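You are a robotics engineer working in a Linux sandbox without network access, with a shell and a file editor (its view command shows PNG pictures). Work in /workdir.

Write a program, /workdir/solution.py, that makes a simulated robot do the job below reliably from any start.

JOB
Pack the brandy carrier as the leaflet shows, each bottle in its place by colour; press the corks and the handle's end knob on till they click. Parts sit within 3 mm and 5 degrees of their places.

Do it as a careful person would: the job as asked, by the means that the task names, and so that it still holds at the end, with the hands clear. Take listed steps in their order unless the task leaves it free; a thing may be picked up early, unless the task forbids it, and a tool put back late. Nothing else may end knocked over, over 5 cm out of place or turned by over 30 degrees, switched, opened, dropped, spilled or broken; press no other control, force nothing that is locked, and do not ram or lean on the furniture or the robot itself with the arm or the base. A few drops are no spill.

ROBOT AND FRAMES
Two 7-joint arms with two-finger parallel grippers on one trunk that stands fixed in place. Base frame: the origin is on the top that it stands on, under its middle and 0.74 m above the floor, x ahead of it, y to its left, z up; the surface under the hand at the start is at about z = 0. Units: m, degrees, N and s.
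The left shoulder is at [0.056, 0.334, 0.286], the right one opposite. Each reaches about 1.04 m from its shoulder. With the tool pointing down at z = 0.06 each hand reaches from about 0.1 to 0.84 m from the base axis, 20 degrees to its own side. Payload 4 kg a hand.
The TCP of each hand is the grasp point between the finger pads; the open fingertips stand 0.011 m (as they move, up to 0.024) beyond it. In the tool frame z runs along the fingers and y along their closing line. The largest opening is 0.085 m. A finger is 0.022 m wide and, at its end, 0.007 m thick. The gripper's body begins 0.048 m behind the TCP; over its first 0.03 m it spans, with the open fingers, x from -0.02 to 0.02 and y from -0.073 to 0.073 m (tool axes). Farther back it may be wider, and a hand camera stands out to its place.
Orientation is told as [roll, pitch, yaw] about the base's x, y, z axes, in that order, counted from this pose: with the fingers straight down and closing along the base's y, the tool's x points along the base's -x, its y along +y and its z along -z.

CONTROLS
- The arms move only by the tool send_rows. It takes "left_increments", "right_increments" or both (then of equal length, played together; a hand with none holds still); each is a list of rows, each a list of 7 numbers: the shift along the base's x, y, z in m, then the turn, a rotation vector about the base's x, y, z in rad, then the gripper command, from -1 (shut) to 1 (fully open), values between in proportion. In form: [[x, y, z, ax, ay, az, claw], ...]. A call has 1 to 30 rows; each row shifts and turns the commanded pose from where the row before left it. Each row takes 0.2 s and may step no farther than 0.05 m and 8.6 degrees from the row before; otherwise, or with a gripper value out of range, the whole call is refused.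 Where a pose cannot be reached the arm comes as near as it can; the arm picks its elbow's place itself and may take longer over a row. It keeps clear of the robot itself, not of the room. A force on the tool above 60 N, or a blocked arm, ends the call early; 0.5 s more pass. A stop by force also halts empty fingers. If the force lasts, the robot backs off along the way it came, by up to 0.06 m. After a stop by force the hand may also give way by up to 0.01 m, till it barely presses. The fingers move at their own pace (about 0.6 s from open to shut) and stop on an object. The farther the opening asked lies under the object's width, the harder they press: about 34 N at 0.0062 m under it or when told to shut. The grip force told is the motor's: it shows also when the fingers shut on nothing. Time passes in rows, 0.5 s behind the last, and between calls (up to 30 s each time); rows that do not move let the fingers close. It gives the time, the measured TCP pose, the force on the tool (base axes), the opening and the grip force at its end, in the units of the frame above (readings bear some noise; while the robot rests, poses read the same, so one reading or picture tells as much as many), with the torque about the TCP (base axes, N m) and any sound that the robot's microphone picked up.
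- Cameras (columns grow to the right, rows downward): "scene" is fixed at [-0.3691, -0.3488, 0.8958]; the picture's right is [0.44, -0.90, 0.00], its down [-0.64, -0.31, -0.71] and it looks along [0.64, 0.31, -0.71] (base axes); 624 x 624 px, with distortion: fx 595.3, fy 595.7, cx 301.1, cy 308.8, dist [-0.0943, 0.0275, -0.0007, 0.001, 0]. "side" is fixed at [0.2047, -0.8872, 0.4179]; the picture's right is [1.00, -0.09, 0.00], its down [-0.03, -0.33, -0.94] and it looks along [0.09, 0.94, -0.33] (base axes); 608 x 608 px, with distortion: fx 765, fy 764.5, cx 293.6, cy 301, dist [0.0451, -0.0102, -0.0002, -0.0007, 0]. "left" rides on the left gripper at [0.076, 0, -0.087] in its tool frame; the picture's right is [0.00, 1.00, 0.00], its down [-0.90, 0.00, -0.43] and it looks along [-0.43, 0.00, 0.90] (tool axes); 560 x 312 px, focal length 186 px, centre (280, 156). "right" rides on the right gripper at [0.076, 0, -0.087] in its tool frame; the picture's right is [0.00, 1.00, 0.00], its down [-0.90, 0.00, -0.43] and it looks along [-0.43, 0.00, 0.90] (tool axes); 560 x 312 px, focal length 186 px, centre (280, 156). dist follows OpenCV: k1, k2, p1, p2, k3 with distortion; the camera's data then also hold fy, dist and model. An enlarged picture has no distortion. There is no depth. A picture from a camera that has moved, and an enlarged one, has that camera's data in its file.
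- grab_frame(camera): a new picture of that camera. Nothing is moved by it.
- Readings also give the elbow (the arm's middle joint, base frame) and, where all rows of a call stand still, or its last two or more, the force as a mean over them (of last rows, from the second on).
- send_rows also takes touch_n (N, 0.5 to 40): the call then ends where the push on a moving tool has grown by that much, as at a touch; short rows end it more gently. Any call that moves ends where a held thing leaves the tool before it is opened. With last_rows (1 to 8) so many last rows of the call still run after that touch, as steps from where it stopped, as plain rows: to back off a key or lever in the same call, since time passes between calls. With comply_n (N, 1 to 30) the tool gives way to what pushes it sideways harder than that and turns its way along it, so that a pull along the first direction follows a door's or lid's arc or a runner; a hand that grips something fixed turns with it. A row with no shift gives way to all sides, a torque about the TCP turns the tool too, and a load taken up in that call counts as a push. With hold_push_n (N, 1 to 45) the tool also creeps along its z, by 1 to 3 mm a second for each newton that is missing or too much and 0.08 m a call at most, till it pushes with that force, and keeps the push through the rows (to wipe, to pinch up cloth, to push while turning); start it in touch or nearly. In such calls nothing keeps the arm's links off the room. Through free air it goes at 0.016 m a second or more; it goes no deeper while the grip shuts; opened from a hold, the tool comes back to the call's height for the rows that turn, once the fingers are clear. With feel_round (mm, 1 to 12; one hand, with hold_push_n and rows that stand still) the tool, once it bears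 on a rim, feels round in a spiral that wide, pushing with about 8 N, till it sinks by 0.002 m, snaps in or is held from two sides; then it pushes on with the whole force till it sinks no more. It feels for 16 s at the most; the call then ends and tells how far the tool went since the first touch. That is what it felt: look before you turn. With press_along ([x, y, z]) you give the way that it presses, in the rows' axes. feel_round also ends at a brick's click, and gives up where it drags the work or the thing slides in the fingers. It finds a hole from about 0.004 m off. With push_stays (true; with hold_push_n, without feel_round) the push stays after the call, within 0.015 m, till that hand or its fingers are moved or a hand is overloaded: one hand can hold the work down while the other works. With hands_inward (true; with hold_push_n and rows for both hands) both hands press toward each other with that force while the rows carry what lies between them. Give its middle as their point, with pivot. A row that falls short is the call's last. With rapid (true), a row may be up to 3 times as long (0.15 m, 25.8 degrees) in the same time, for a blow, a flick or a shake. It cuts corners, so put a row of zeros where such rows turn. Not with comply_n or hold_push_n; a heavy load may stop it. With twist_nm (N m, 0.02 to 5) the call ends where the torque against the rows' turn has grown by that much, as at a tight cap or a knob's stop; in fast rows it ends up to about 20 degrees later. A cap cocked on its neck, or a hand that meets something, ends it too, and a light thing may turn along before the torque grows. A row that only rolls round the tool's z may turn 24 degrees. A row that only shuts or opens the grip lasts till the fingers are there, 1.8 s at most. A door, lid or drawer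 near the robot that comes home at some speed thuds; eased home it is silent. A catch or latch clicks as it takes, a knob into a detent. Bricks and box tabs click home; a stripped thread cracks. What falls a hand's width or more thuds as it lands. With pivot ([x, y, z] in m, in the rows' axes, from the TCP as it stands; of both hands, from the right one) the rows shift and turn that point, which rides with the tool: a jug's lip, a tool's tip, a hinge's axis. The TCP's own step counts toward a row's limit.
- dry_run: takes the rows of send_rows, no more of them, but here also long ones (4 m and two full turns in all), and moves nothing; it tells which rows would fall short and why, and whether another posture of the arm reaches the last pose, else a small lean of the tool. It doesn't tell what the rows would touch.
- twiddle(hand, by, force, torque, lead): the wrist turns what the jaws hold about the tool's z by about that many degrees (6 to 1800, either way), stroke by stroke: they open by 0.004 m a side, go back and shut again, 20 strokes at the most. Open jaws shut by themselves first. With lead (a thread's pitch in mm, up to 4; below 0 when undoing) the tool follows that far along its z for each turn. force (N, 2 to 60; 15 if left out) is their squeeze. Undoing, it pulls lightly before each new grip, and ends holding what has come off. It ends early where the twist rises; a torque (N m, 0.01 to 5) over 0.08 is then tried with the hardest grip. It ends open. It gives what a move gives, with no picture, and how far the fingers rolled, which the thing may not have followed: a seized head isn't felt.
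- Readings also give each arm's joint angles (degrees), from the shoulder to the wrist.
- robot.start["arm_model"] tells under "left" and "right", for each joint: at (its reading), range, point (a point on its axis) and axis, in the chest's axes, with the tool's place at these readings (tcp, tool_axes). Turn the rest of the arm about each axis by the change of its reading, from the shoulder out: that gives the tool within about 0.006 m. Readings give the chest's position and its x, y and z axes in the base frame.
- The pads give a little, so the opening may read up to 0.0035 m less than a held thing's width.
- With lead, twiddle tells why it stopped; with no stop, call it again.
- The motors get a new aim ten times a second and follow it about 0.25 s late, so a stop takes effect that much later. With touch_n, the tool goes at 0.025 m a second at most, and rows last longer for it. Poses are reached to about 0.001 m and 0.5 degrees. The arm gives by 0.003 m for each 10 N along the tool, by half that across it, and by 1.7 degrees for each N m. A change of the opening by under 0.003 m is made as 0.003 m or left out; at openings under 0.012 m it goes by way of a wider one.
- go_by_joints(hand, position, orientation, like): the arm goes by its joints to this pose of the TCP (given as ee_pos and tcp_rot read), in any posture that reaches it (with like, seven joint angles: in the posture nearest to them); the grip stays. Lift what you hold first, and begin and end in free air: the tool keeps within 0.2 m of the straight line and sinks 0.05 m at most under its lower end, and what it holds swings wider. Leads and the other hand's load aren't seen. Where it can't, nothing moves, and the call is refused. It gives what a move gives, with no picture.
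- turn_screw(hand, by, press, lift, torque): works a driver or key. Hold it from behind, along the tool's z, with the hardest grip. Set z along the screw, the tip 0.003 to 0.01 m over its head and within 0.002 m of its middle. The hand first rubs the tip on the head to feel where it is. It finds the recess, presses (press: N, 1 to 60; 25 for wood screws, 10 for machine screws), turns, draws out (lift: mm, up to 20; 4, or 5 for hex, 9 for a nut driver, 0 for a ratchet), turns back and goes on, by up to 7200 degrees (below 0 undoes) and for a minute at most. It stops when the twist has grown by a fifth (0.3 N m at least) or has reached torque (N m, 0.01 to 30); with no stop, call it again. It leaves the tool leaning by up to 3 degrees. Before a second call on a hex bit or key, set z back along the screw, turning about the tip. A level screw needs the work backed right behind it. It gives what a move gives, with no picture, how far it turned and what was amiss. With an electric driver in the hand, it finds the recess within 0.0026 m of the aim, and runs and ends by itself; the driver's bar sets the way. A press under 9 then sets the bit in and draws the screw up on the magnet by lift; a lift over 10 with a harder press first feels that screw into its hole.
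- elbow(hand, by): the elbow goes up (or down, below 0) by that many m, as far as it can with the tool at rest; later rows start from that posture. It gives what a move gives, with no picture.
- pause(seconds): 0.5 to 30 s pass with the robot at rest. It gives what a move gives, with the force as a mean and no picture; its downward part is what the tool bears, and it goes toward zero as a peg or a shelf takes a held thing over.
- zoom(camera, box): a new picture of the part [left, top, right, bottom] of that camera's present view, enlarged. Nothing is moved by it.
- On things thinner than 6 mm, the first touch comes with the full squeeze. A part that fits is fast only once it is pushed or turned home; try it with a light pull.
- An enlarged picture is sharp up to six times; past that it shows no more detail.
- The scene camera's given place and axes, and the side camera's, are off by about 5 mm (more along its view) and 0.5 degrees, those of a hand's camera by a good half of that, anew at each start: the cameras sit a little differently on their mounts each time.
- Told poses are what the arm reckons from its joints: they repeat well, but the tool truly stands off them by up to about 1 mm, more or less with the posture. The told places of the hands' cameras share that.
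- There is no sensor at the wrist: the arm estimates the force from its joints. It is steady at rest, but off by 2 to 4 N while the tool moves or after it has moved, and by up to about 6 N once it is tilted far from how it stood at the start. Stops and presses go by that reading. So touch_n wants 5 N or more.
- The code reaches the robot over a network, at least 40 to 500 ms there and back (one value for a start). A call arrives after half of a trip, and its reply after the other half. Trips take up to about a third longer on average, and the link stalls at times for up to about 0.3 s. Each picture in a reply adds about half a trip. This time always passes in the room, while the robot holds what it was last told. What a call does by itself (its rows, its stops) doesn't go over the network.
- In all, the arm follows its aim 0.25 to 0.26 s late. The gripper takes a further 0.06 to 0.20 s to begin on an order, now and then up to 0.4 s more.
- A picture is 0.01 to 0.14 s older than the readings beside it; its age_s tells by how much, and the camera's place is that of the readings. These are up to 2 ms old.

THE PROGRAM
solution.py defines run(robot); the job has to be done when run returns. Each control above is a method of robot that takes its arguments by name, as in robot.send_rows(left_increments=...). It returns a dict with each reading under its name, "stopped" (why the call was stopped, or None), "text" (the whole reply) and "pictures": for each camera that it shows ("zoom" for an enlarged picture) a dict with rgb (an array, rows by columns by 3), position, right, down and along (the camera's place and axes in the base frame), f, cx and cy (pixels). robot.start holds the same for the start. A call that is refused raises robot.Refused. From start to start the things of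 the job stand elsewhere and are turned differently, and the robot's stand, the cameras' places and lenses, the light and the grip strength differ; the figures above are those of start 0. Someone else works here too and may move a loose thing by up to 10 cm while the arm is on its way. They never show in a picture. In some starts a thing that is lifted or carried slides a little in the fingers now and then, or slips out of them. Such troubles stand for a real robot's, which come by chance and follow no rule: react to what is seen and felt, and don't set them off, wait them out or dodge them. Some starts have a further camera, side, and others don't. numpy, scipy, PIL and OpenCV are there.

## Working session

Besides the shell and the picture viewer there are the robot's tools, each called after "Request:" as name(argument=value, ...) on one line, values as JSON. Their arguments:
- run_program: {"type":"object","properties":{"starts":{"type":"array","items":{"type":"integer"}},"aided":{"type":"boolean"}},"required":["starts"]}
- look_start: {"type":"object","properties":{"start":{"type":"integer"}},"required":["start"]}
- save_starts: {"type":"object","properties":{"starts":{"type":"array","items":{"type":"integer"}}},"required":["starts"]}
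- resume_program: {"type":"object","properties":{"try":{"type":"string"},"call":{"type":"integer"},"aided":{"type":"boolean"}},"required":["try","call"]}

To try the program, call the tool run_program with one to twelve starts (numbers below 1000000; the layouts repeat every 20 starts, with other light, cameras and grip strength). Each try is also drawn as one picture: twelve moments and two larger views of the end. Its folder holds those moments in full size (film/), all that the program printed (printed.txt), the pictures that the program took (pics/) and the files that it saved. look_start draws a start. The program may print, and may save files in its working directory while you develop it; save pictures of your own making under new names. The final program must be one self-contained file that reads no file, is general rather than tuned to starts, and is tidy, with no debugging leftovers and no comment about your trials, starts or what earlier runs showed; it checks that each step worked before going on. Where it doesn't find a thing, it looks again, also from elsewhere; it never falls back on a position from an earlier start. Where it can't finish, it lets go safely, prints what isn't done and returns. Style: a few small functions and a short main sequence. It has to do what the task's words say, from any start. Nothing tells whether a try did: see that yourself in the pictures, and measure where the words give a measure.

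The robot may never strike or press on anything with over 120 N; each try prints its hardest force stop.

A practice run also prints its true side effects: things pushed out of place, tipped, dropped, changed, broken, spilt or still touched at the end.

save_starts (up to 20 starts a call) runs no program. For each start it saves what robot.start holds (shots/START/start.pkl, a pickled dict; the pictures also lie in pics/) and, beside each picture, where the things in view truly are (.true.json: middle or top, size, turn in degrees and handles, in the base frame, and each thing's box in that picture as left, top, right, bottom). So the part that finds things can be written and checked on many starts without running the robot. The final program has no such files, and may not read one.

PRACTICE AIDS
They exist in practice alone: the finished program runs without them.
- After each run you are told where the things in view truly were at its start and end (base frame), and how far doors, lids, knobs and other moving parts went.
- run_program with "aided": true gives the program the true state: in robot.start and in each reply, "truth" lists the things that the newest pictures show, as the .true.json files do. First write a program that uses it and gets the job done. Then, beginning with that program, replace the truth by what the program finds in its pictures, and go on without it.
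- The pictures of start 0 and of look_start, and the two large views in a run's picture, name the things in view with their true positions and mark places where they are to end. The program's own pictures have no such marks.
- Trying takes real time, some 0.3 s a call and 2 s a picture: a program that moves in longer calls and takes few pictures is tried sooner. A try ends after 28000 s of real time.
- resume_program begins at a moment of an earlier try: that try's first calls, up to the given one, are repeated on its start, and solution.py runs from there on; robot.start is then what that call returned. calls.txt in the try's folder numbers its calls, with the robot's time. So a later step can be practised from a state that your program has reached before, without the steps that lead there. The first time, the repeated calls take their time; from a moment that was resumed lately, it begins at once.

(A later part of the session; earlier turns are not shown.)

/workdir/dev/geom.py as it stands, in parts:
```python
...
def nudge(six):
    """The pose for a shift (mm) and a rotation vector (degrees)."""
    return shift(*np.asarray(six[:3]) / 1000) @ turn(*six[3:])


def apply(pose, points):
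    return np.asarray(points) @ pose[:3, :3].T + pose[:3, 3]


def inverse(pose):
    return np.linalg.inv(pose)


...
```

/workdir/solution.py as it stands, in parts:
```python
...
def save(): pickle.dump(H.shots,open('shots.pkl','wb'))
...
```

```bash
cd /workdir && cat dev/geom.py && cat dev/cal2.py && cat dev/dims.py
```

```text
import cv2
import numpy as np
from scipy.optimize import least_squares
from scipy.spatial.transform import Rotation

# ---------------------------------------------------------------- poses (4 x 4 matrices)


def shift(x=0.0, y=0.0, z=0.0):
    pose = np.eye(4)
    pose[:3, 3] = x, y, z
    return pose


def turn(x=0.0, y=0.0, z=0.0):
    """The pose turned by this rotation vector, in degrees."""
    pose = np.eye(4)
    pose[:3, :3] = Rotation.from_rotvec([x, y, z], degrees=True).as_matrix()
    return pose


def nudge(six):
    """The pose for a shift (mm) and a rotation vector (degrees)."""
    return shift(*np.asarray(six[:3]) / 1000) @ turn(*six[3:])


def apply(pose, points):
    return np.asarray(points) @ pose[:3, :3].T + pose[:3, 3]


def inverse(pose):
    return np.linalg.inv(pose)


# ---------------------------------------------------------------- shapes


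def span(x, y, z):
    """A box from its ranges; a single number r stands for -r..r."""
    return np.array([(-r, r) if np.isscalar(r) else sorted(r) for r in (x, y, z)], float).T


def circle(radius, count=48):
    angles = np.linspace(0, 2 * np.pi, count + 1)
    return np.c_[radius * np.cos(angles), radius * np.sin(angles), 0 * angles]


def rectangle(x, y, z):
    (x0, y0, _), (x1, y1, _) = span(x, y, 0)
    return np.array([[x0, y0, z], [x1, y0, z], [x1, y1, z], [x0, y1, z], [x0, y0, z]])


def uprights(x, y, z):
    return [np.array([[a, b, z[0]], [a, b, z[1]]]) for a, b, _ in rectangle(x, y, 0)[:4]]


class Shape:
    """A solid made of boxes and of a profile [(radius, z), ...] turned about z,
    with the edges (polylines) by which a camera can place it."""

    def __init__(self, boxes=(), profile=(), edges=()):
        self.boxes, self.profile, self.edges = list(boxes), np.array(profile, float), list(edges)

    def distance(self, points):
        """Roughly how far the points lie outside the solid (inside: below 0)."""
        gaps = [np.maximum(low - points, points - high) for low, high in self.boxes]
        for (r0, z0), (r1, z1) in zip(self.profile, self.profile[1:]):
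            if z1 > z0:
                z = points[..., 2]
                radial = np.hypot(points[..., 0], points[..., 1]) - np.interp(z, (z0, z1), (r0, r1))
                gaps.append(np.stack([radial, np.maximum(z0 - z, z - z1)], -1))
        return np.min([np.linalg.norm(np.maximum(g, 0), axis=-1) + np.minimum(g.max(-1), 0) for g in gaps], 0)

    def outline(self, eye):
        """The edges and the contours as seen from eye, as pairs of end points."""
        lines = list(self.edges)
        for (r0, z0), (r1, z1) in zip(self.profile, self.profile[1:]):
            if z1 > z0:
                cosine = (r0 + (r1 - r0) * (eye[2] - z0) / (z1 - z0)) / np.hypot(eye[0], eye[1])
                for side in (-1, 1):
                    a = np.arctan2(eye[1], eye[0]) + side * np.arccos(np.clip(cosine, -1, 1))
                    lines.append(np.array([[r * np.cos(a), r * np.sin(a), z] for r, z in ((r0, z0), (r1, z1))]))
        return np.concatenate([np.stack([line[:-1], line[1:]], 1) for line in lines])
import pickle,numpy as np,cv2
from scipy.spatial.transform import Rotation as Rot
from scipy.optimize import least_squares
np.set_printoptions(precision=3,suppress=True,linewidth=200)
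ALL=pickle.load(open('/workdir/runs/006_start1/shots.pkl','rb')); S=ALL[:8]
def campose(c,x=np.zeros(6)):
    p,R=np.array(c['position']),Rot.from_matrix(np.array([c['right'],c['down'],c['along']]).T).as_matrix()
    return p+R@x[:3],R@Rot.from_rotvec(x[3:6]).as_matrix()
def calib(off,verbose=True):
  obs=[]
  H=np.array([[0.287+a,-0.14+b,0.016] for a in(-0.0275,0.0275) for b in (-0.05,0,0.05)])
  for i,c in enumerate(S):
    g=cv2.GaussianBlur(c['rgb'].astype(np.float32).mean(2),(0,0),0.8)
    n,l,stt,ce=cv2.connectedComponentsWithStats((g<40).astype(np.uint8))
    p,R=campose(c)
    for k in range(1,n):
        x,y,w,h,a=stt[k]
        if 300<a<2000 and a>0.68*w*h and x>0 and y>0 and y+h<311 and 0.6<w/h<1.6:
            u,v=ce[k]+off; d=R@[(u-c['cx'])/c['f'],(v-c['cy'])/c['f'],1]; P=p+d*(0.016-p[2])/d[2]
            j=np.argmin(np.linalg.norm(H-P,axis=1))
            if np.linalg.norm(H[j]-P)<0.01: obs.append((i,u,v,j))
  def res(x):
    out=[]
    for i,u,v,k in obs:
        p,R=campose(S[i],x); c=S[i]
        q=R.T@(np.array([x[7+2*k],x[8+2*k],x[6]])-p)
        out+=[(q[0]/q[2]-(u-c['cx'])/c['f'])*q[2]*1000,(q[1]/q[2]-(v-c['cy'])/c['f'])*q[2]*1000]
    return np.r_[out,x[:3]/0.003*0.05,x[3:6]/0.005*0.05]
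  r=least_squares(res,np.r_[np.zeros(6),0.016,H[:,:2].ravel()])
  if verbose:
    print(len(obs),'rms',r.fun[:-6].std(),'t',r.x[:3]*1000,'w',np.degrees(r.x[3:6]),'z',r.x[6]);print(r.x[7:].reshape(-1,2).T*1000)
    e=r.fun[:-6].reshape(-1,2); print([e[[o[0]==i for o in obs]].mean(0) for i in range(8)])
  return r.x[:6]
if __name__=='__main__':
  calib(0);calib(0.5)
  MOUNT=Rot.from_matrix(np.array([[0,1,0],[-0.9027,0,-0.4302],[-0.4302,0,0.9027]]).T).as_matrix(); T0=np.array([0.0762,0,-0.0868])
  A=[];b=[];W=[]
  for c in ALL:
    if c['hand']=='right':
        p,R=campose(c); pr,Rr=c['read']; Rt=R@MOUNT.T; A.append(np.c_[Rt,np.eye(3)]); b.append(p-pr); W.append(Rot.from_matrix(Rr.T@Rt).as_rotvec(degrees=True))
  x=np.linalg.lstsq(np.vstack(A),np.hstack(b),rcond=None)[0]; print(x*1000,(np.vstack(A)@x-np.hstack(b)).std()*1000,np.mean(W,0),np.std(W,0))
import sys,pickle; sys.path.insert(0,'/workdir/dev')
from geom import *
import cal2
from PIL import Image
np.set_printoptions(precision=2,suppress=True,linewidth=200)
X=cal2.calib(0.5,False); ALL=cal2.ALL
class V:
    def __init__(s,c,x=X):
        p,R=cal2.campose(c,x); s.pose=np.eye(4); s.pose[:3,:3]=R; s.pose[:3,3]=p; s.f=c['f']; s.c=np.array([c['cx'],c['cy']])-0.5; s.rgb=c['rgb']
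        s.lab=cv2.GaussianBlur(cv2.cvtColor(c['rgb'].astype(np.float32)/255,cv2.COLOR_RGB2Lab),(0,0),0.8)
    def px(s,P):
        q=apply(inverse(s.pose),P); return s.c+s.f*q[...,:2]/q[...,2:]
def samples(shape,pose,v,counts=None):
    seg=shape.outline(apply(inverse(pose),v.pose[:3,3]))
    if counts is None: counts=np.ceil(np.linalg.norm(seg[:,1]-seg[:,0],axis=1)/0.002).astype(int)
    i=np.repeat(np.arange(len(seg)),counts); t=np.concatenate([(np.arange(c)+.5)/c for c in counts])[:,None]
    return seg[i,0]*(1-t)+seg[i,1]*t,seg[i,1]-seg[i,0],counts
def visible(shape,pose,v,P):
    e=apply(inverse(pose),v.pose[:3,3]); d=e-P; d/=np.linalg.norm(d,axis=1)[:,None]
    return shape.distance(P[:,None]+d[:,None]*np.arange(0.001,0.15,0.0015)[:,None]).min(1)>-0.0002
def fitdims(build,x0,idx,out,ranges=(2,1.2,0.8,0.6),per=0.3,fixed=()):
    names=list(x0); x=np.array([x0[k] for k in names],float); x00=x.copy(); views=[V(ALL[i]) for i in idx]; n=len(x); x=np.r_[x,np.zeros(3*len(views))]
    def model(x,k):
        sh,pose=build(**dict(zip(names,x[:n]/1000))); return sh,shift(*x[n+3*k:n+3*k+3]/1000)@pose
    for rg in ranges:
        obs=[]
        for k,v in enumerate(views):
            sh,pose=model(x,k); P,T,cnt=samples(sh,pose,v); ok=visible(sh,pose,v,P)
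            W=apply(pose,P); u=v.px(W); tt=v.px(apply(pose,P+T*0.01))-u; nn=tt[:,::-1]*[1,-1]; nn/=np.linalg.norm(nn,axis=1)[:,None]+1e-12
            mm=np.linalg.norm(W-v.pose[:3,3],axis=1)*1000/v.f; K=int(rg/mm.mean())+2
            g=u[:,None]+nn[:,None]*np.arange(-K-1,K+2)[:,None]; ok&=(g.min((1,2))>0)&(g[...,0].max(1)<v.rgb.shape[1]-1)&(g[...,1].max(1)<v.rgb.shape[0]-1)
            s=cv2.remap(v.lab,g[...,0].astype(np.float32),g[...,1].astype(np.float32),cv2.INTER_LINEAR); G=np.linalg.norm(s[:,2:]-s[:,:-2],axis=2)
            j=np.argmax(G,1); ok&=(j>0)&(j<2*K)&(G.max(1)>2.5); j=np.clip(j,1,2*K-1); r=np.arange(len(j)); a,b,c=G[r,j-1],G[r,j],G[r,j+1]
            obs.append((cnt,ok,u+nn*(j-K+0.5*(a-c)/(a-2*b+c-1e-9))[:,None],nn,mm))
        def res(x):
            o=[]
            for k,(v,(cnt,ok,tg,nn,mm)) in enumerate(zip(views,obs)):
                sh,pose=model(x,k); P,_,_=samples(sh,pose,v,cnt); o.append((((v.px(apply(pose,P))-tg)*nn).sum(1)*mm)[ok])
            return np.r_[np.concatenate(o),x[n:]*0.3/per,(x[:n]-x00)*[100 if k in fixed else 0.2 for k in names]]
        r=least_squares(lambda d:res(x+d),0*x,loss="soft_l1",f_scale=0.15,max_nfev=15,bounds=(-0.7,0.7)); x=x+r.x
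    print({k:round(float(a),2) for k,a in zip(names,x)},'med',np.median(np.abs(r.fun)).round(3)); print(x[n:].reshape(-1,3).T)
    fs=[]
    for k,v in enumerate(views):
        sh,pose=model(x,k); P,_,_=samples(sh,pose,v); u=v.px(apply(pose,P[visible(sh,pose,v,P)])); im=cv2.resize(v.rgb,None,fx=2,fy=2,interpolation=cv2.INTER_CUBIC)
        for a in u: cv2.circle(im,(int(a[0]*2+1),int(a[1]*2+1)),1,(0,255,255),-1)
        Image.fromarray(im).save(f'/workdir/tmp/{out}{k}.png')
def carrier(x,y,z,yaw,L,W,l,w,H,ph,pw,pt,hz,hr,dz,dt,fl):
    boxes=[span(L,W,(0,fl)),span(l,dt,(0,dz))]; edges=[rectangle(L,W,H),rectangle(l,w,H),rectangle(L,W,0),rectangle(l,dt,dz),rectangle(l,w,fl),*uprights(L,W,(0,H))]
    for s in(-1,1):
        boxes+=[span(L,(s*w,s*W),(0,H)),span((s*l,s*L),W,(0,H)),span((s*pt,s*L),pw,(0,ph))]
        edges+=[rectangle((s*pt,s*L),pw,ph),*uprights((s*pt,s*L),pw,(H,ph))]+[apply(shift(s*a,0,hz)@turn(y=90),circle(hr,24)) for a in(pt,L)]
    return Shape(boxes,edges=edges),shift(x,y,z)@turn(z=yaw*1000)
if __name__=='__main__':
    fitdims(carrier,dict(x=262,y=61,z=1,yaw=1,L=74,W=49.5,l=68,w=43.5,H=58,ph=169,pw=13,pt=68,hz=155,hr=6.5,dz=54,dt=1.5,fl=5),[20,21,22,23,24,25,26,27,28],'c',ranges=(3,2.5,2,1.5,1,0.7))
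```

View /workdir/start0/pics/000_scene.png

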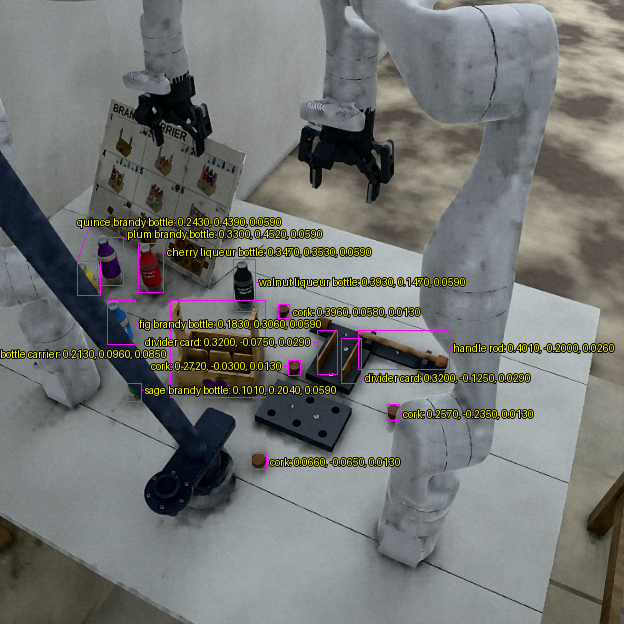

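```bash
cd /workdir && cat tmp/mont.py && tail -30 solution.py && python -c "
import pickle,numpy as np
from PIL import Image
for s in (0,2,4,7):
    S=pickle.load(open(f'runs/007_start{s}/shots.pkl','rb'))
    print(s,[(i,c['tag'],c['hand'][0]) for i,c in enumerate(S)])
    for i,c in enumerate(S): Image.fromarray(c['rgb']).save(f'tmp/r7_{s}_{c[\"tag\"]}_{c[\"hand\"][0]}_{i:02d}.png')
"; python tmp/mont.py tmp/m.png 4 480 tmp/r7_*_survey_*.png; python tmp/mont.py tmp/m2.png 2 560 tmp/r7_*_fingers_*.png; cat shots/0/pics/000_right.true.json | head -c 3000
```

```text
import sys
from PIL import Image
# usage: mont.py out cols width files...
out,cols,w=sys.argv[1],int(sys.argv[2]),int(sys.argv[3]); fs=sys.argv[4:]
ims=[Image.open(f).convert('RGB') for f in fs]
ims=[i.resize((w,int(i.height*w/i.width)),Image.LANCZOS) for i in ims]
rows=[ims[i:i+cols] for i in range(0,len(ims),cols)]
W=Image.new('RGB',(w*cols,sum(max(i.height for i in r) for r in rows)))
y=0
for r in rows:
    for k,i in enumerate(r): W.paste(i,(k*w,y))
    y+=max(i.height for i in r)
W.save(out)
        H.shots.append(dict(c,tag=tag,hand=s.h,width=s.r[s.h+'_grip_width'],read=s.read(),cmd=(s.p,s.R)))
    def aim(s,tag,P,half):
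        q=MOUNT.T@(s.R.T@(np.array(P)-s.p)-T0); u=280+186.2*q[0]/q[2]; v=156+186.2*q[1]/q[2]
        hh=min(max(186.2*half/q[2],26),156); w=hh*560/312; u=np.clip(u,w,560-w);v=np.clip(v,hh,312-hh)
        s.shot(tag,[int(u-w),int(v-hh),int(u+w),int(v+hh)])
    def fixed(s,tag,cam,P,half):
        c=s.robot.start['pictures'][cam]; d=np.array(P)-c['position']; z=d@c['along']; u=c['cx']+c['f']*(d@c['right'])/z; v=c['cy']+c['f']*(d@c['down'])/z; h=c['f']*half/z
        r=s.robot.zoom(camera=cam,box=[int(u-h),int(v-h),int(u+h),int(v+h)]); H.shots.append(dict(r['pictures']['zoom'],tag=tag,hand=cam,tool=(s.p,s.R),width=s.r[s.h+'_grip_width']))
    def view(s,tag,P,half,phi,tilt,dist,z=0.15):
        R=ori(phi,tilt)
        if s.go(np.array(P)-R@(T0+dist*MOUNT@[0,-0.15,1]),R,z): s.aim(tag,P,half)
def save(): pickle.dump(H.shots,open('shots.pkl','wb'))
def run(robot):
    L,R=H(robot,'left'),H(robot,'right'); box=[160,165,400,299]
    for A,s in ((L,1),(R,-1)):
        A.go([0.33,s*0.3,0.38],ori(0,15),0.38); A.shot('survey'); A.shot('fingers',box)
    for A,s in ((L,1),(R,-1)):
        A.go([0.38,s*0.22,0.38],ori(-s*160,15),0.38); A.shot('survey'); A.shot('fingers',box)
    T={(t['name'],tuple(t['centre'])):t for t in robot.start['truth']} if 'truth' in robot.start else {}
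    if T:
        for t in T.values():
            if 'bottle' in t['name'] and 'carrier' not in t['name']:
                try: R.fixed('sidebottle','side',t['centre'],0.07)
                except Exception as e: print(e)
        rod=[t for t in T.values() if 'rod' in t['name']][0]['centre']
        C=np.array(rod)+[-0.214,0.11,-0.008]
        for A,B,s in ((R,L,1),(L,R,-1)):
            B.go([0.25,s*0.5,0.38],ori(0,0),0.38)
            for phi,tilt,d in ((150,0,0.24),(90,-15,0.2),(30,0,0.24),(-30,10,0.3),(-90,0,0.24),(0,-20,0.3)): A.view('plate',C,0.065,phi*s,tilt,d,0.24)
    save()
0 [(0, 'survey', 'l'), (1, 'fingers', 'l'), (2, 'survey', 'r'), (3, 'fingers', 'r'), (4, 'survey', 'l'), (5, 'fingers', 'l'), (6, 'survey', 'r'), (7, 'fingers', 'r'), (8, 'sidebottle', 's'), (9, 'sidebottle', 's'), (10, 'sidebottle', 's'), (11, 'sidebottle', 's'), (12, 'sidebottle', 's'), (13, 'sidebottle', 's'), (14, 'plate', 'r'), (15, 'plate', 'r'), (16, 'plate', 'r'), (17, 'plate', 'r'), (18, 'plate', 'r'), (19, 'plate', 'r'), (20, 'plate', 'l'), (21, 'plate', 'l'), (22, 'plate', 'l'), (23, 'plate', 'l'), (24, 'plate', 'l'), (25, 'plate', 'l')]
2 [(0, 'survey', 'l'), (1, 'fingers', 'l'), (2, 'survey', 'r'), (3, 'fingers', 'r'), (4, 'survey', 'l'), (5, 'fingers', 'l'), (6, 'survey', 'r'), (7, 'fingers', 'r'), (8, 'sidebottle', 's'), (9, 'sidebottle', 's'), (10, 'sidebottle', 's'), (11, 'sidebottle', 's'), (12, 'sidebottle', 's'), (13, 'sidebottle', 's'), (14, 'plate', 'r'), (15, 'plate', 'r'), (16, 'plate', 'r'), (17, 'plate', 'r'), (18, 'plate', 'r'), (19, 'plate', 'r'), (20, 'plate', 'l'), (21, 'plate', 'l'), (22, 'plate', 'l'), (23, 'plate', 'l'), (24, 'plate', 'l'), (25, 'plate', 'l')]
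4 [(0, 'survey', 'l'), (1, 'fingers', 'l'), (2, 'survey', 'r'), (3, 'fingers', 'r'), (4, 'survey', 'l'), (5, 'fingers', 'l'), (6, 'survey', 'r'), (7, 'fingers', 'r'), (8, 'sidebottle', 's'), (9, 'sidebottle', 's'), (10, 'sidebottle', 's'), (11, 'sidebottle', 's'), (12, 'sidebottle', 's'), (13, 'sidebottle', 's'), (14, 'plate', 'r'), (15, 'plate', 'r'), (16, 'plate', 'r'), (17, 'plate', 'r'), (18, 'plate', 'r'), (19, 'plate', 'r'), (20, 'plate', 'l'), (21, 'plate', 'l'), (22, 'plate', 'l'), (23, 'plate', 'l'), (24, 'plate', 'l'), (25, 'plate', 'l')]
7 [(0, 'survey', 'l'), (1, 'fingers', 'l'), (2, 'survey', 'r'), (3, 'fingers', 'r'), (4, 'survey', 'l'), (5, 'fingers', 'l'), (6, 'survey', 'r'), (7, 'fingers', 'r'), (8, 'sidebottle', 's'), (9, 'sidebottle', 's'), (10, 'sidebottle', 's'), (11, 'sidebottle', 's'), (12, 'sidebottle', 's'), (13, 'sidebottle', 's'), (14, 'plate', 'r'), (15, 'plate', 'r'), (16, 'plate', 'r'), (17, 'plate', 'r'), (18, 'plate', 'r'), (19, 'plate', 'r'), (20, 'plate', 'l'), (21, 'plate', 'l'), (22, 'plate', 'l'), (23, 'plate', 'l'), (24, 'plate', 'l'), (25, 'plate', 'l')]
{"time_s": 0.0, "things": [{"name": "bottle carrier", "centre": [0.213, 0.096, 0.085], "size": [0.148, 0.099, 0.169], "yaw": -72.0, "tilt": 0, "foot_top_z": [0.0, 0.169], "box": [322, 0, 443, 62]}, {"name": "divider card", "centre": [0.32, -0.075, 0.029], "size": [0.086, 0.003, 0.05], "yaw": 0.0, "tilt": 0, "foot_top_z": [0.004, 0.054], "box": [278, 58, 280, 104]}, {"name": "divider card", "centre": [0.32, -0.125, 0.029], "size": [0.086, 0.003, 0.05], "yaw": 0.0, "tilt": 0, "foot_top_z": [0.004, 0.054], "box": [252, 58, 258, 104]}, {"name": "plum brandy bottle", "centre": [0.33, 0.452, 0.059], "size": [0.04, 0.04, 0.118], "yaw": -128.0, "tilt": 0, "foot_top_z": [0.0, 0.118], "box":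 [499, 75, 560, 98]}, {"name": "quince brandy bottle", "centre": [0.243, 0.439, 0.059], "size": [0.04, 0.04, 0.118], "yaw": 46.0, "tilt": 0, "foot_top_z": [0.0, 0.118], "box": [513, 24, 560, 51]}, {"name": "sage brandy bottle", "centre": [0.101, 0.204, 0.059], "size": [0.04, 0.04, 0.118], "yaw": 18.0, "tilt": 0, "foot_top_z": [0.0, 0.118]}, {"name": "cherry liqueur bottle", "centre": [0.347, 0.353, 0.059], "size": [0.04, 0.04, 0.118], "yaw": -63.0, "tilt": 0, "foot_top_z": [0.0, 0.118], "box": [453, 83, 526, 107]}, {"name": "walnut liqueur bottle", "centre": [0.393, 0.147, 0.059], "size": [0.04, 0.04, 0.118], "yaw": -49.0, "tilt": 0, "foot_top_z": [0.0, 0.118], "box": [362, 104, 402, 131]}, {"name": "fig brandy bottle", "centre": [0.183, 0.306, 0.059], "size": [0.04, 0.04, 0.118], "yaw": -41.0, "tilt": 0, "foot_top_z": [0.0, 0.118], "box": [462, 0, 524, 17]}, {"name": "handle rod", "centre": [0.401, -0.2, 0.026], "size": [0.022, 0.022, 0.181], "yaw": 0.0, "tilt": 90, "foot_top_z": [0.014, 0.038], "box": [186, 113, 265, 123]}, {"name": "cork", "centre": [0.062, 0.08, 0.013], "size": [0.024, 0.024, 0.025], "yaw": 35.0, "tilt": 0, "foot_top_z": [0.0, 0.025]}, {"name": "cork", "centre": [0.272, -0.03, 0.013], "size": [0.024, 0.024, 0.025], "yaw": -87.0, "tilt": 0, "foot_top_z": [0.0, 0.025], "box": [295, 49, 307, 62]}, {"name": "cork", "centre": [0.377, -0.368, 0.013], "size": [0.024, 0.024, 0.025], "yaw": 68.0, "tilt": 0, "foot_top_z": [0.0, 0.025], "box": [147, 102, 161, 113]}, {"name": "cork", "centre": [0.396, 0.058, 0.013], "size": [0.024, 0.024, 0.025], "yaw": -163.0, "tilt": 0, "foot_top_z": [0.0, 0.025], "box": [329, 110, 341, 121]}, {"name": "cork", "centre": [0.257, -0.235, 0.013], "size": [0.024, 0.024, 0.025], "yaw": -28.0, "tilt": 0, "foot_top_z": [0.0, 0.025],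 "box": [194, 41, 208, 55]}, {"name": "cork", "centre": [0.066, -0.065, 0.013], "size": [0.024, 0.024, 0.025], "yaw": 93.0, "tilt": 0, "foot_top_z": [0.0, 0.025]}]}
```

View /workdir/tmp/m.png

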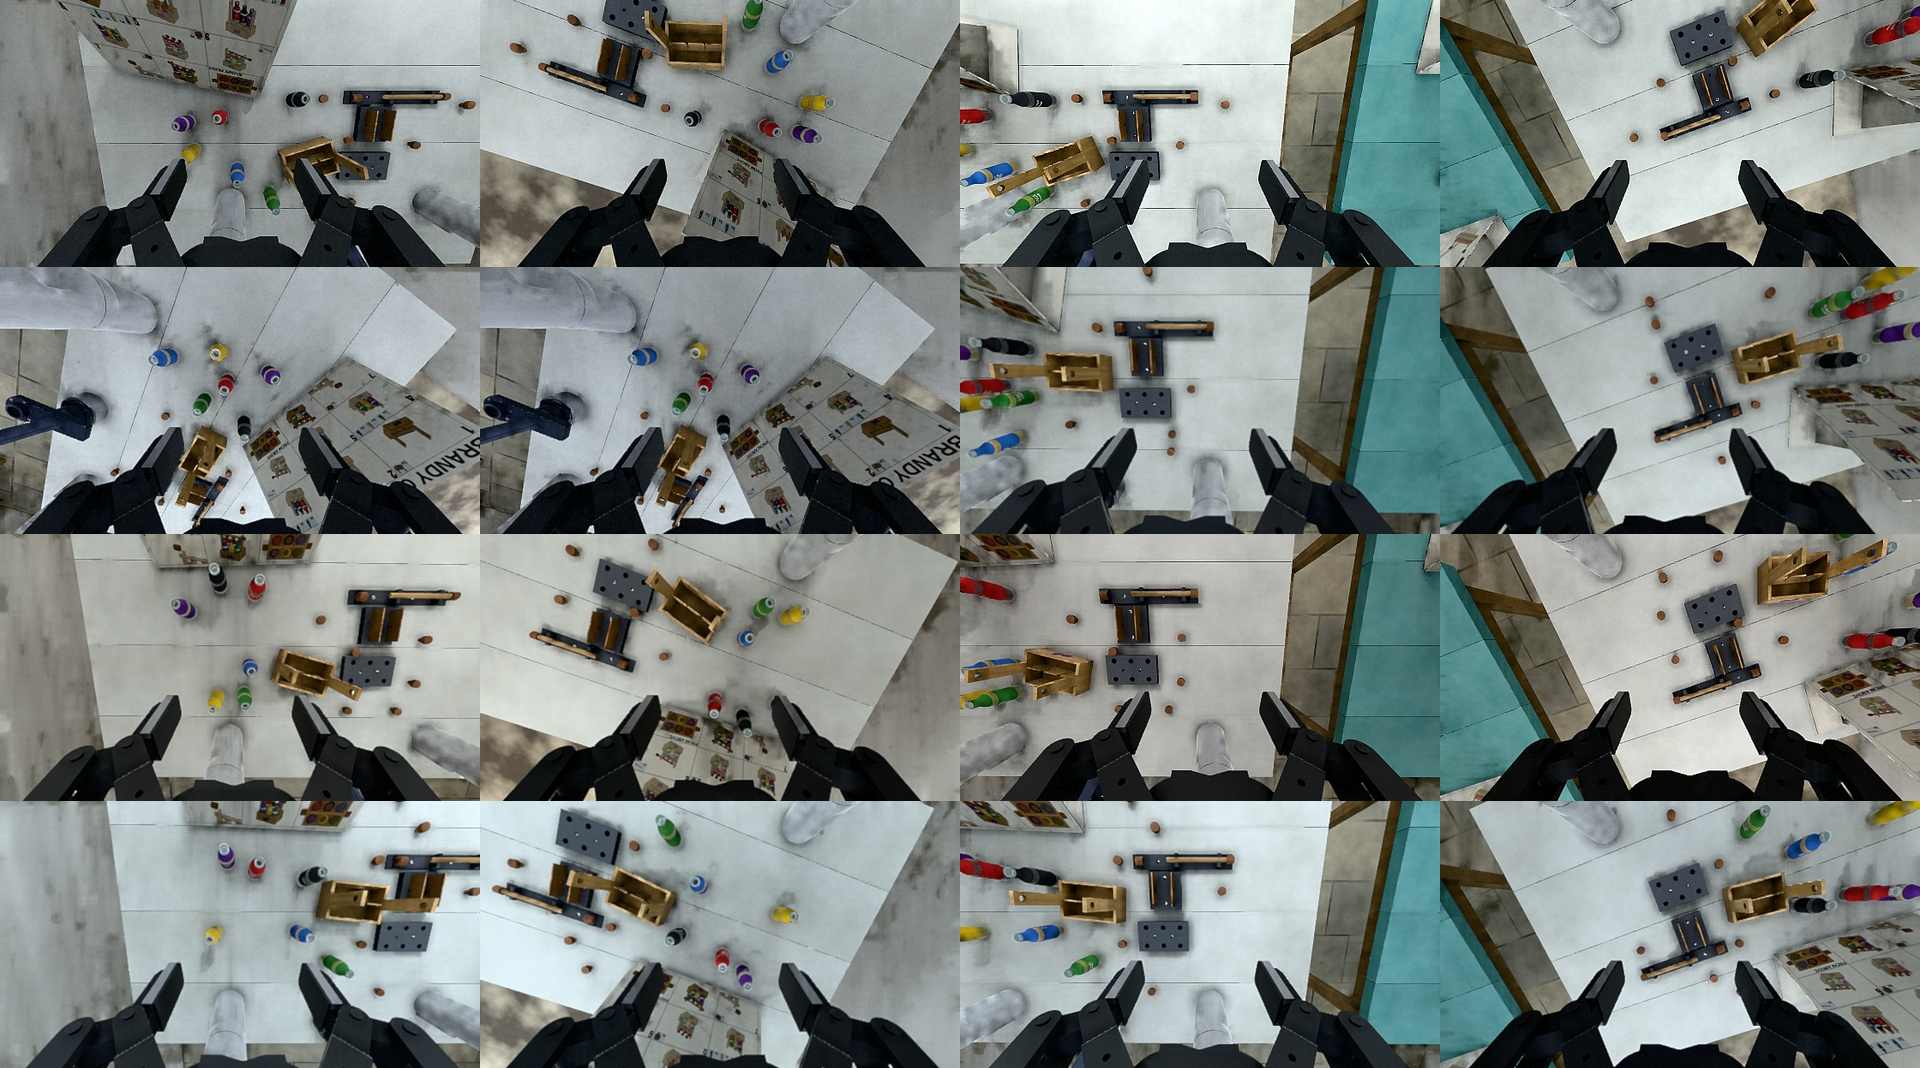

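View /workdir/tmp/m2.png

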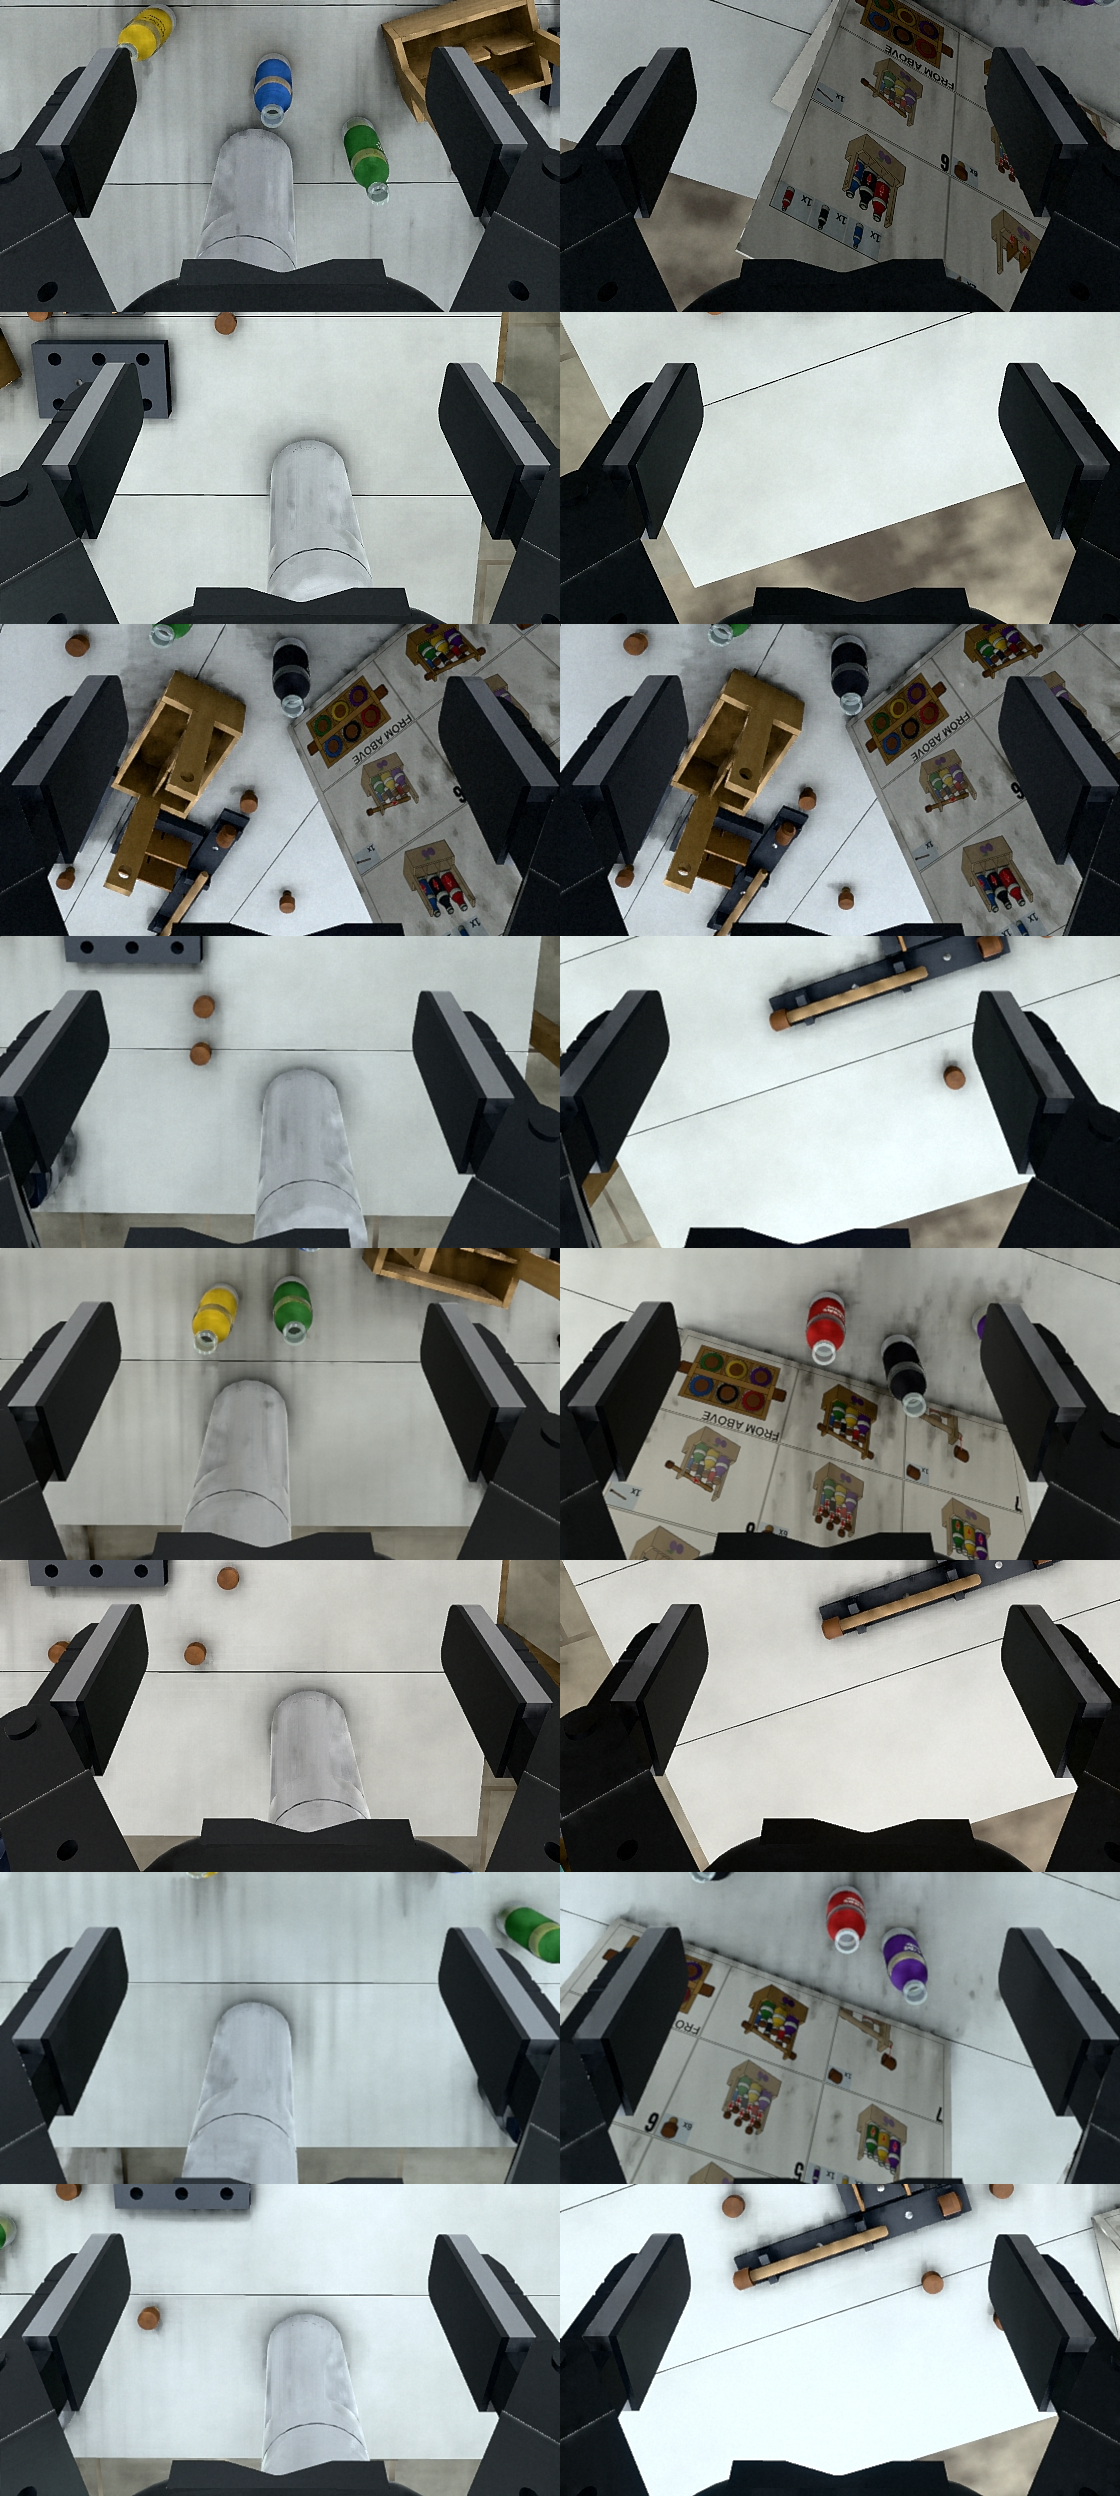

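```bash
cd /workdir && python -c "
import pickle,numpy as np,cv2
from PIL import Image
S=pickle.load(open('runs/007_start7/shots.pkl','rb'))
c=S[3]; print(c['f'],c['cx'],c['cy'])
im=(255*(c['rgb']/255.)**0.5).astype(np.uint8)
Image.fromarray(cv2.resize(im,None,fx=3,fy=3,interpolation=cv2.INTER_CUBIC)).save('tmp/m.png')
"; python tmp/mont.py tmp/m2.png 6 300 tmp/r7_0_sidebottle*.png tmp/r7_4_sidebottle*.png
```

```text
433.6 280.0 -21.0
```

View /workdir/tmp/m.png

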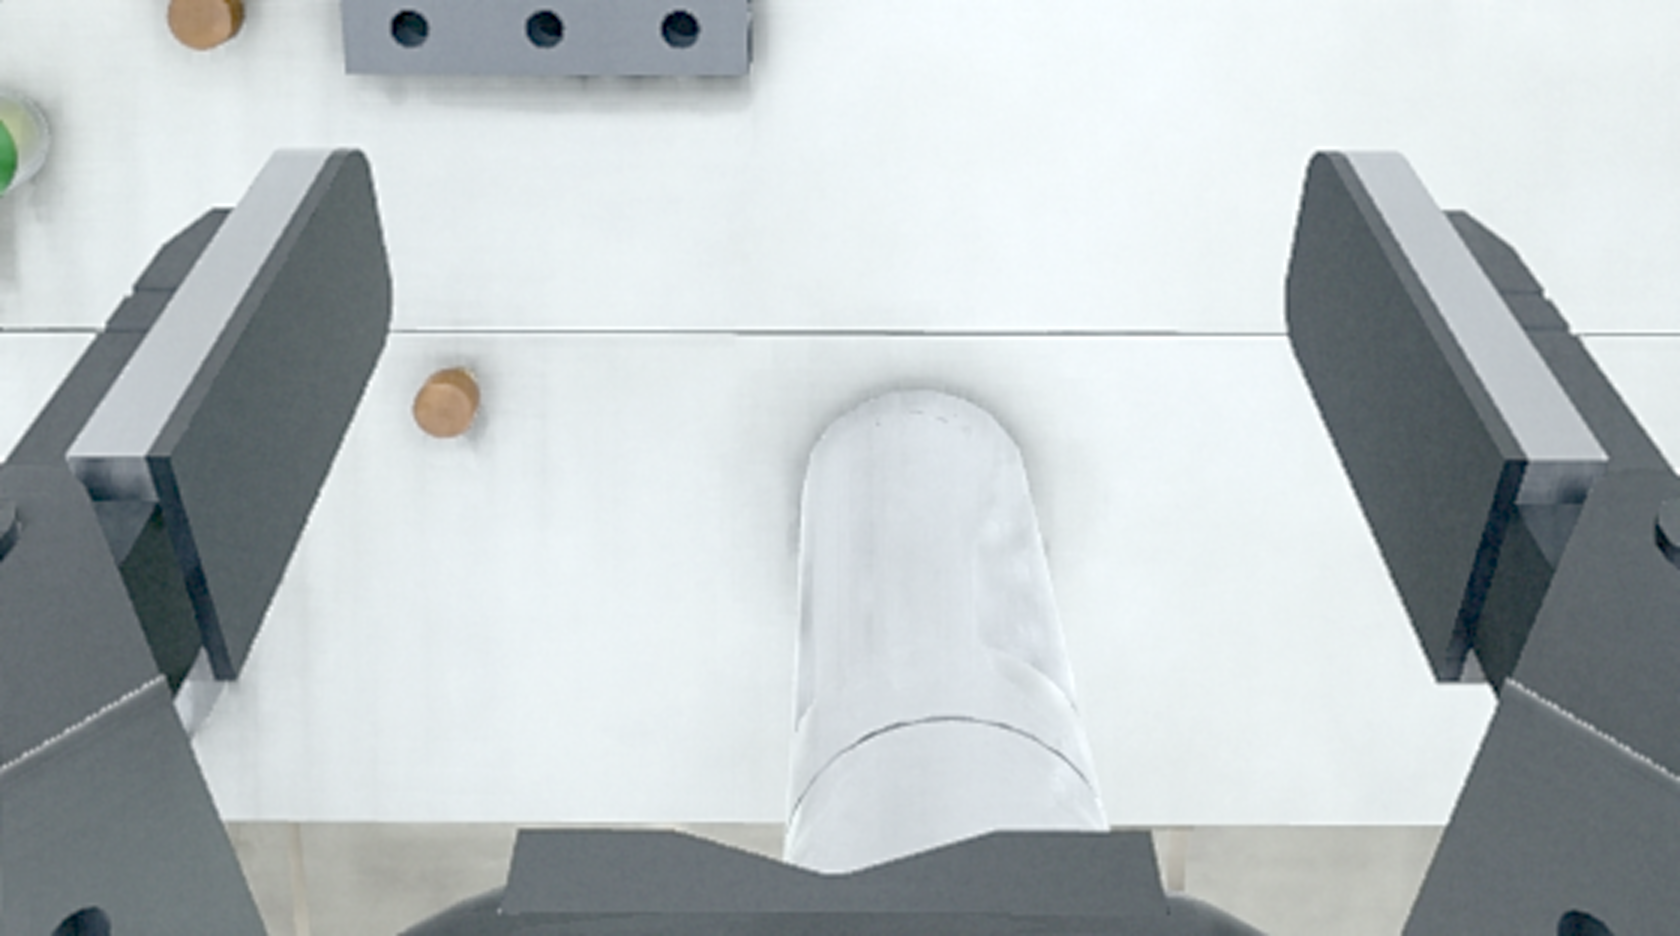

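View /workdir/tmp/m2.png

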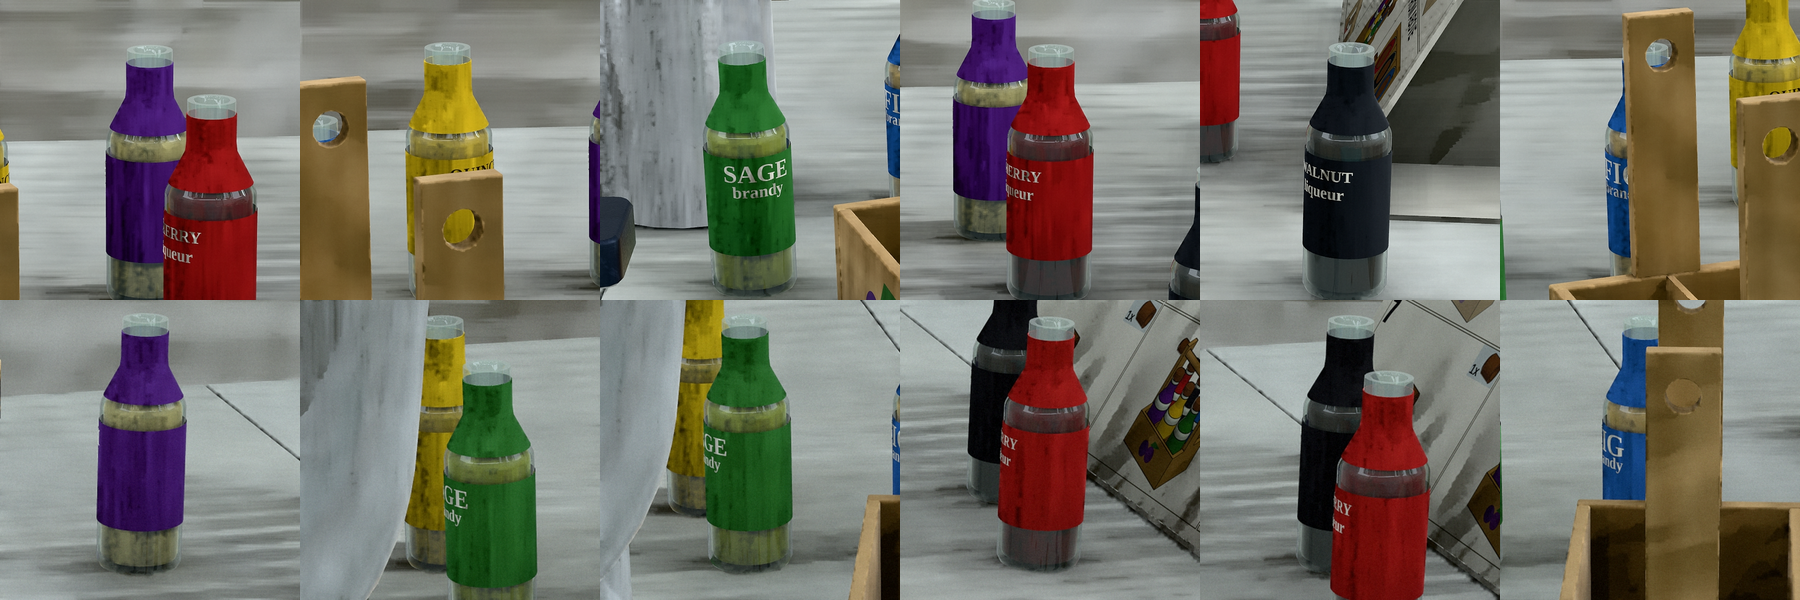

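```bash
cd /workdir && cat > dev/cal3.py <<'EOF'
import pickle,numpy as np,cv2,sys
sys.path.insert(0,'/workdir/dev')
from geom import *
np.set_printoptions(precision=2,suppress=True,linewidth=200)
MOUNT=np.eye(4); MOUNT[:3,:3]=Rotation.from_matrix(np.array([[0,1,0],[-0.9027,0,-0.4302],[-0.4302,0,0.9027]]).T).as_matrix(); MOUNT[:3,3]=0.0762,0.0001,-0.0867
def told(c):
    P=np.eye(4); P[:3,:3]=Rotation.from_matrix(np.array([c['right'],c['down'],c['along']]).T).as_matrix(); P[:3,3]=c['position']; return P
HOLES=np.array([[a,b,0] for a in(-0.0275,0.0275) for b in (-0.05,0,0.05)])
def plate_obs(S,C):
    obs=[]
    for c in S:
        g=cv2.GaussianBlur(c['rgb'].astype(np.float32).mean(2),(0,0),0.8); P=told(c); got={}
        for thr in (55,45,36,28,20,14):
            n,l,stt,ce=cv2.connectedComponentsWithStats((g<thr).astype(np.uint8))
            for k in range(1,n):
                x,y,w,h,a=stt[k]
                if 300<a<2000 and a>0.7*w*h and x>0 and y>0 and y+h<311 and 0.6<w/h<1.6:
                    u,v=ce[k]; d=P[:3,:3]@[(u+.5-c['cx'])/c['f'],(v+.5-c['cy'])/c['f'],1]; Q=P[:3,3]+d*(0.018-P[2,3])/d[2]
                    j=np.argmin(np.linalg.norm(HOLES+C-Q,axis=1))
                    if np.linalg.norm(HOLES[j]+C-Q)<0.012 and j not in got:
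                        ang=np.linspace(0,2*np.pi,60,endpoint=False); r=np.arange(6,32,0.25); X=(u+np.cos(ang)[:,None]*r).astype(np.float32); Y=(v+np.sin(ang)[:,None]*r).astype(np.float32)
                        G=np.gradient(cv2.remap(g,X,Y,cv2.INTER_CUBIC),axis=1); b=G.argmax(1); pts=np.c_[X[np.arange(60),b],Y[np.arange(60),b]]
                        e=cv2.fitEllipse(pts); got[j]=e[0]
        obs+=[(P,c,j,np.array(u)) for j,u in got.items()]
    return obs
def proj(P,c,W):
    q=apply(inverse(P),W); return np.array([c['cx'],c['cy']])-0.5+c['f']*q[...,:2]/q[...,2:],q[...,2]
def plate_res(obs,m,p):
    E=nudge(m); T=nudge([*p[:3],0,0,p[3]]); out=[]
    for P,c,j,u in obs:
        uu,z=proj(P@E,c,apply(T,HOLES[j])); out+=list((uu-u)*z/c['f']*1000)
    return np.array(out)
CAMS=[]
import json
for s in (0,2,4,7):
    S=pickle.load(open(f'/workdir/runs/007_start{s}/shots.pkl','rb'))
    rod=[t for f in ('scene','right') for t in json.load(open(f'/workdir/shots/{s}/pics/000_{f}.true.json'))['things'] if 'rod' in t['name']][0]['centre']
    C=np.array(rod)+[-0.214,0.11,-0.008]
    for h in ('left','right'):
        CAMS.append(dict(s=s,h=h,C=C,obs=plate_obs([c for c in S if c['hand']==h and c['tag']=='plate'],C),fingers=[c for c in S if c['hand']==h and c['tag']=='fingers'],S=S))
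if __name__=='__main__':
    for k in CAMS:
        r=least_squares(lambda x:np.r_[plate_res(k['obs'],x[:6],x[6:]),x[:3]*0.03,x[3:6]*0.3,x[9]*3],np.r_[np.zeros(6),k['C']*1000,0],loss='soft_l1',f_scale=0.3)
        k['x']=r.x; print(k['s'],k['h'],len(k['obs']),r.x[:6],r.x[6:9]-k['C']*1000,r.x[9].round(2),'rms',r.fun[:-7].std().round(2))
    k=CAMS[-1]; c=k['fingers'][0]; P=MOUNT@nudge(k['x'][:6])
    def back(u,v,ax,val):
        d=P[:3,:3]@[(u/3-c['cx'])/c['f'],(v/3-c['cy'])/c['f'],1]; return (P[:3,3]+d*(val/1000-P[ax,3])/d[ax])*1000
    for name,l,r,ax,val in [('padfar',(235,680),(1437,682),1,42.5),('padfar2',(385,340),(1291,342),1,42.5),('tip',(391,290),(1285,292),1,42.5),('tip2',(370,165),(1308,168),1,42.5),('near',(170,458),(1505,461),1,42.5),('top',(280,150),(1398,152),0,9),('nearout',(68,457),(1606,461),0,11),('kn',(195,750),(1483,753),0,-19.5),('kn2',(268,933),(1403,933),0,-19.5),('palm',(519,829),(1152,831),0,-30),('palm2',(675,829),(995,831),0,-30),('palm3',(830,875),(836,875),0,-30),('palm4',(505,895),(1166,897),0,-30)]:
        print(name,back(*l,ax,-val if ax==1 else val),back(*r,ax,val))
EOF
python dev/cal3.py
```

```text
0 left 36 [-0.49  2.35 -3.37  0.57  0.07  0.11] [ 1.1   1.44 -0.18] 0.01 rms 0.49
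0 right 36 [-3.33  1.1  -1.21  0.25 -0.05  0.15] [-0.14  0.82  1.57] -0.01 rms 0.35
2 left 20 [ 1.41  5.2  -1.84  0.05  0.02 -0.13] [ 2.27 -1.45  8.  ] -0.03 rms 0.07
2 right 36 [ 5.92  1.5   0.26  0.37 -0.28  0.07] [-0.56 -0.85  3.24] 0.01 rms 0.61
4 left 36 [ 1.47 -1.08  0.6   0.3   0.41 -0.37] [ 1.42  0.63 -0.75] 0.01 rms 0.5
4 right 36 [-3.16  2.59 -2.57  0.42 -0.35 -0.14] [0.97 0.49 2.12] -0.0 rms 0.46
7 left 36 [-2.37  0.83  3.68  0.11  0.39 -0.15] [ 0.83 -1.55  2.18] 0.0 rms 0.4
7 right 36 [ 1.12 -0.33  0.03 -0.01 -0.25 -0.06] [0.59 0.44 1.09] 0.0 rms 0.17
padfar [-11.7  -42.5  -25.47] [ -9.46  42.5  -26.85]
padfar2 [-11.23 -42.5    8.35] [-9.25 42.5   6.23]
tip [ -8.03 -42.5   11.66] [-6.19 42.5   9.52]
tip2 [  6.1  -42.5   12.24] [ 7.88 42.5   9.55]
near [  9.81 -42.5  -25.2 ] [ 11.84  42.5  -27.01]
top [  9.   -49.54  10.43] [ 9.   50.65 10.43]
nearout [ 11.   -48.25 -26.24] [ 11.    49.43 -26.22]
kn [-19.5  -47.01 -25.56] [-19.5   48.45 -25.43]
kn2 [-19.5  -36.73 -37.63] [-19.5   37.95 -37.34]
palm [-30.   -24.19 -24.99] [-30.    25.16 -24.95]
palm2 [-30.   -12.02 -24.94] [-30.    12.93 -24.99]
palm3 [-30.     0.11 -28.21] [-30.     0.57 -28.21]
palm4 [-30.   -24.17 -29.69] [-30.    25.21 -29.63]
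```

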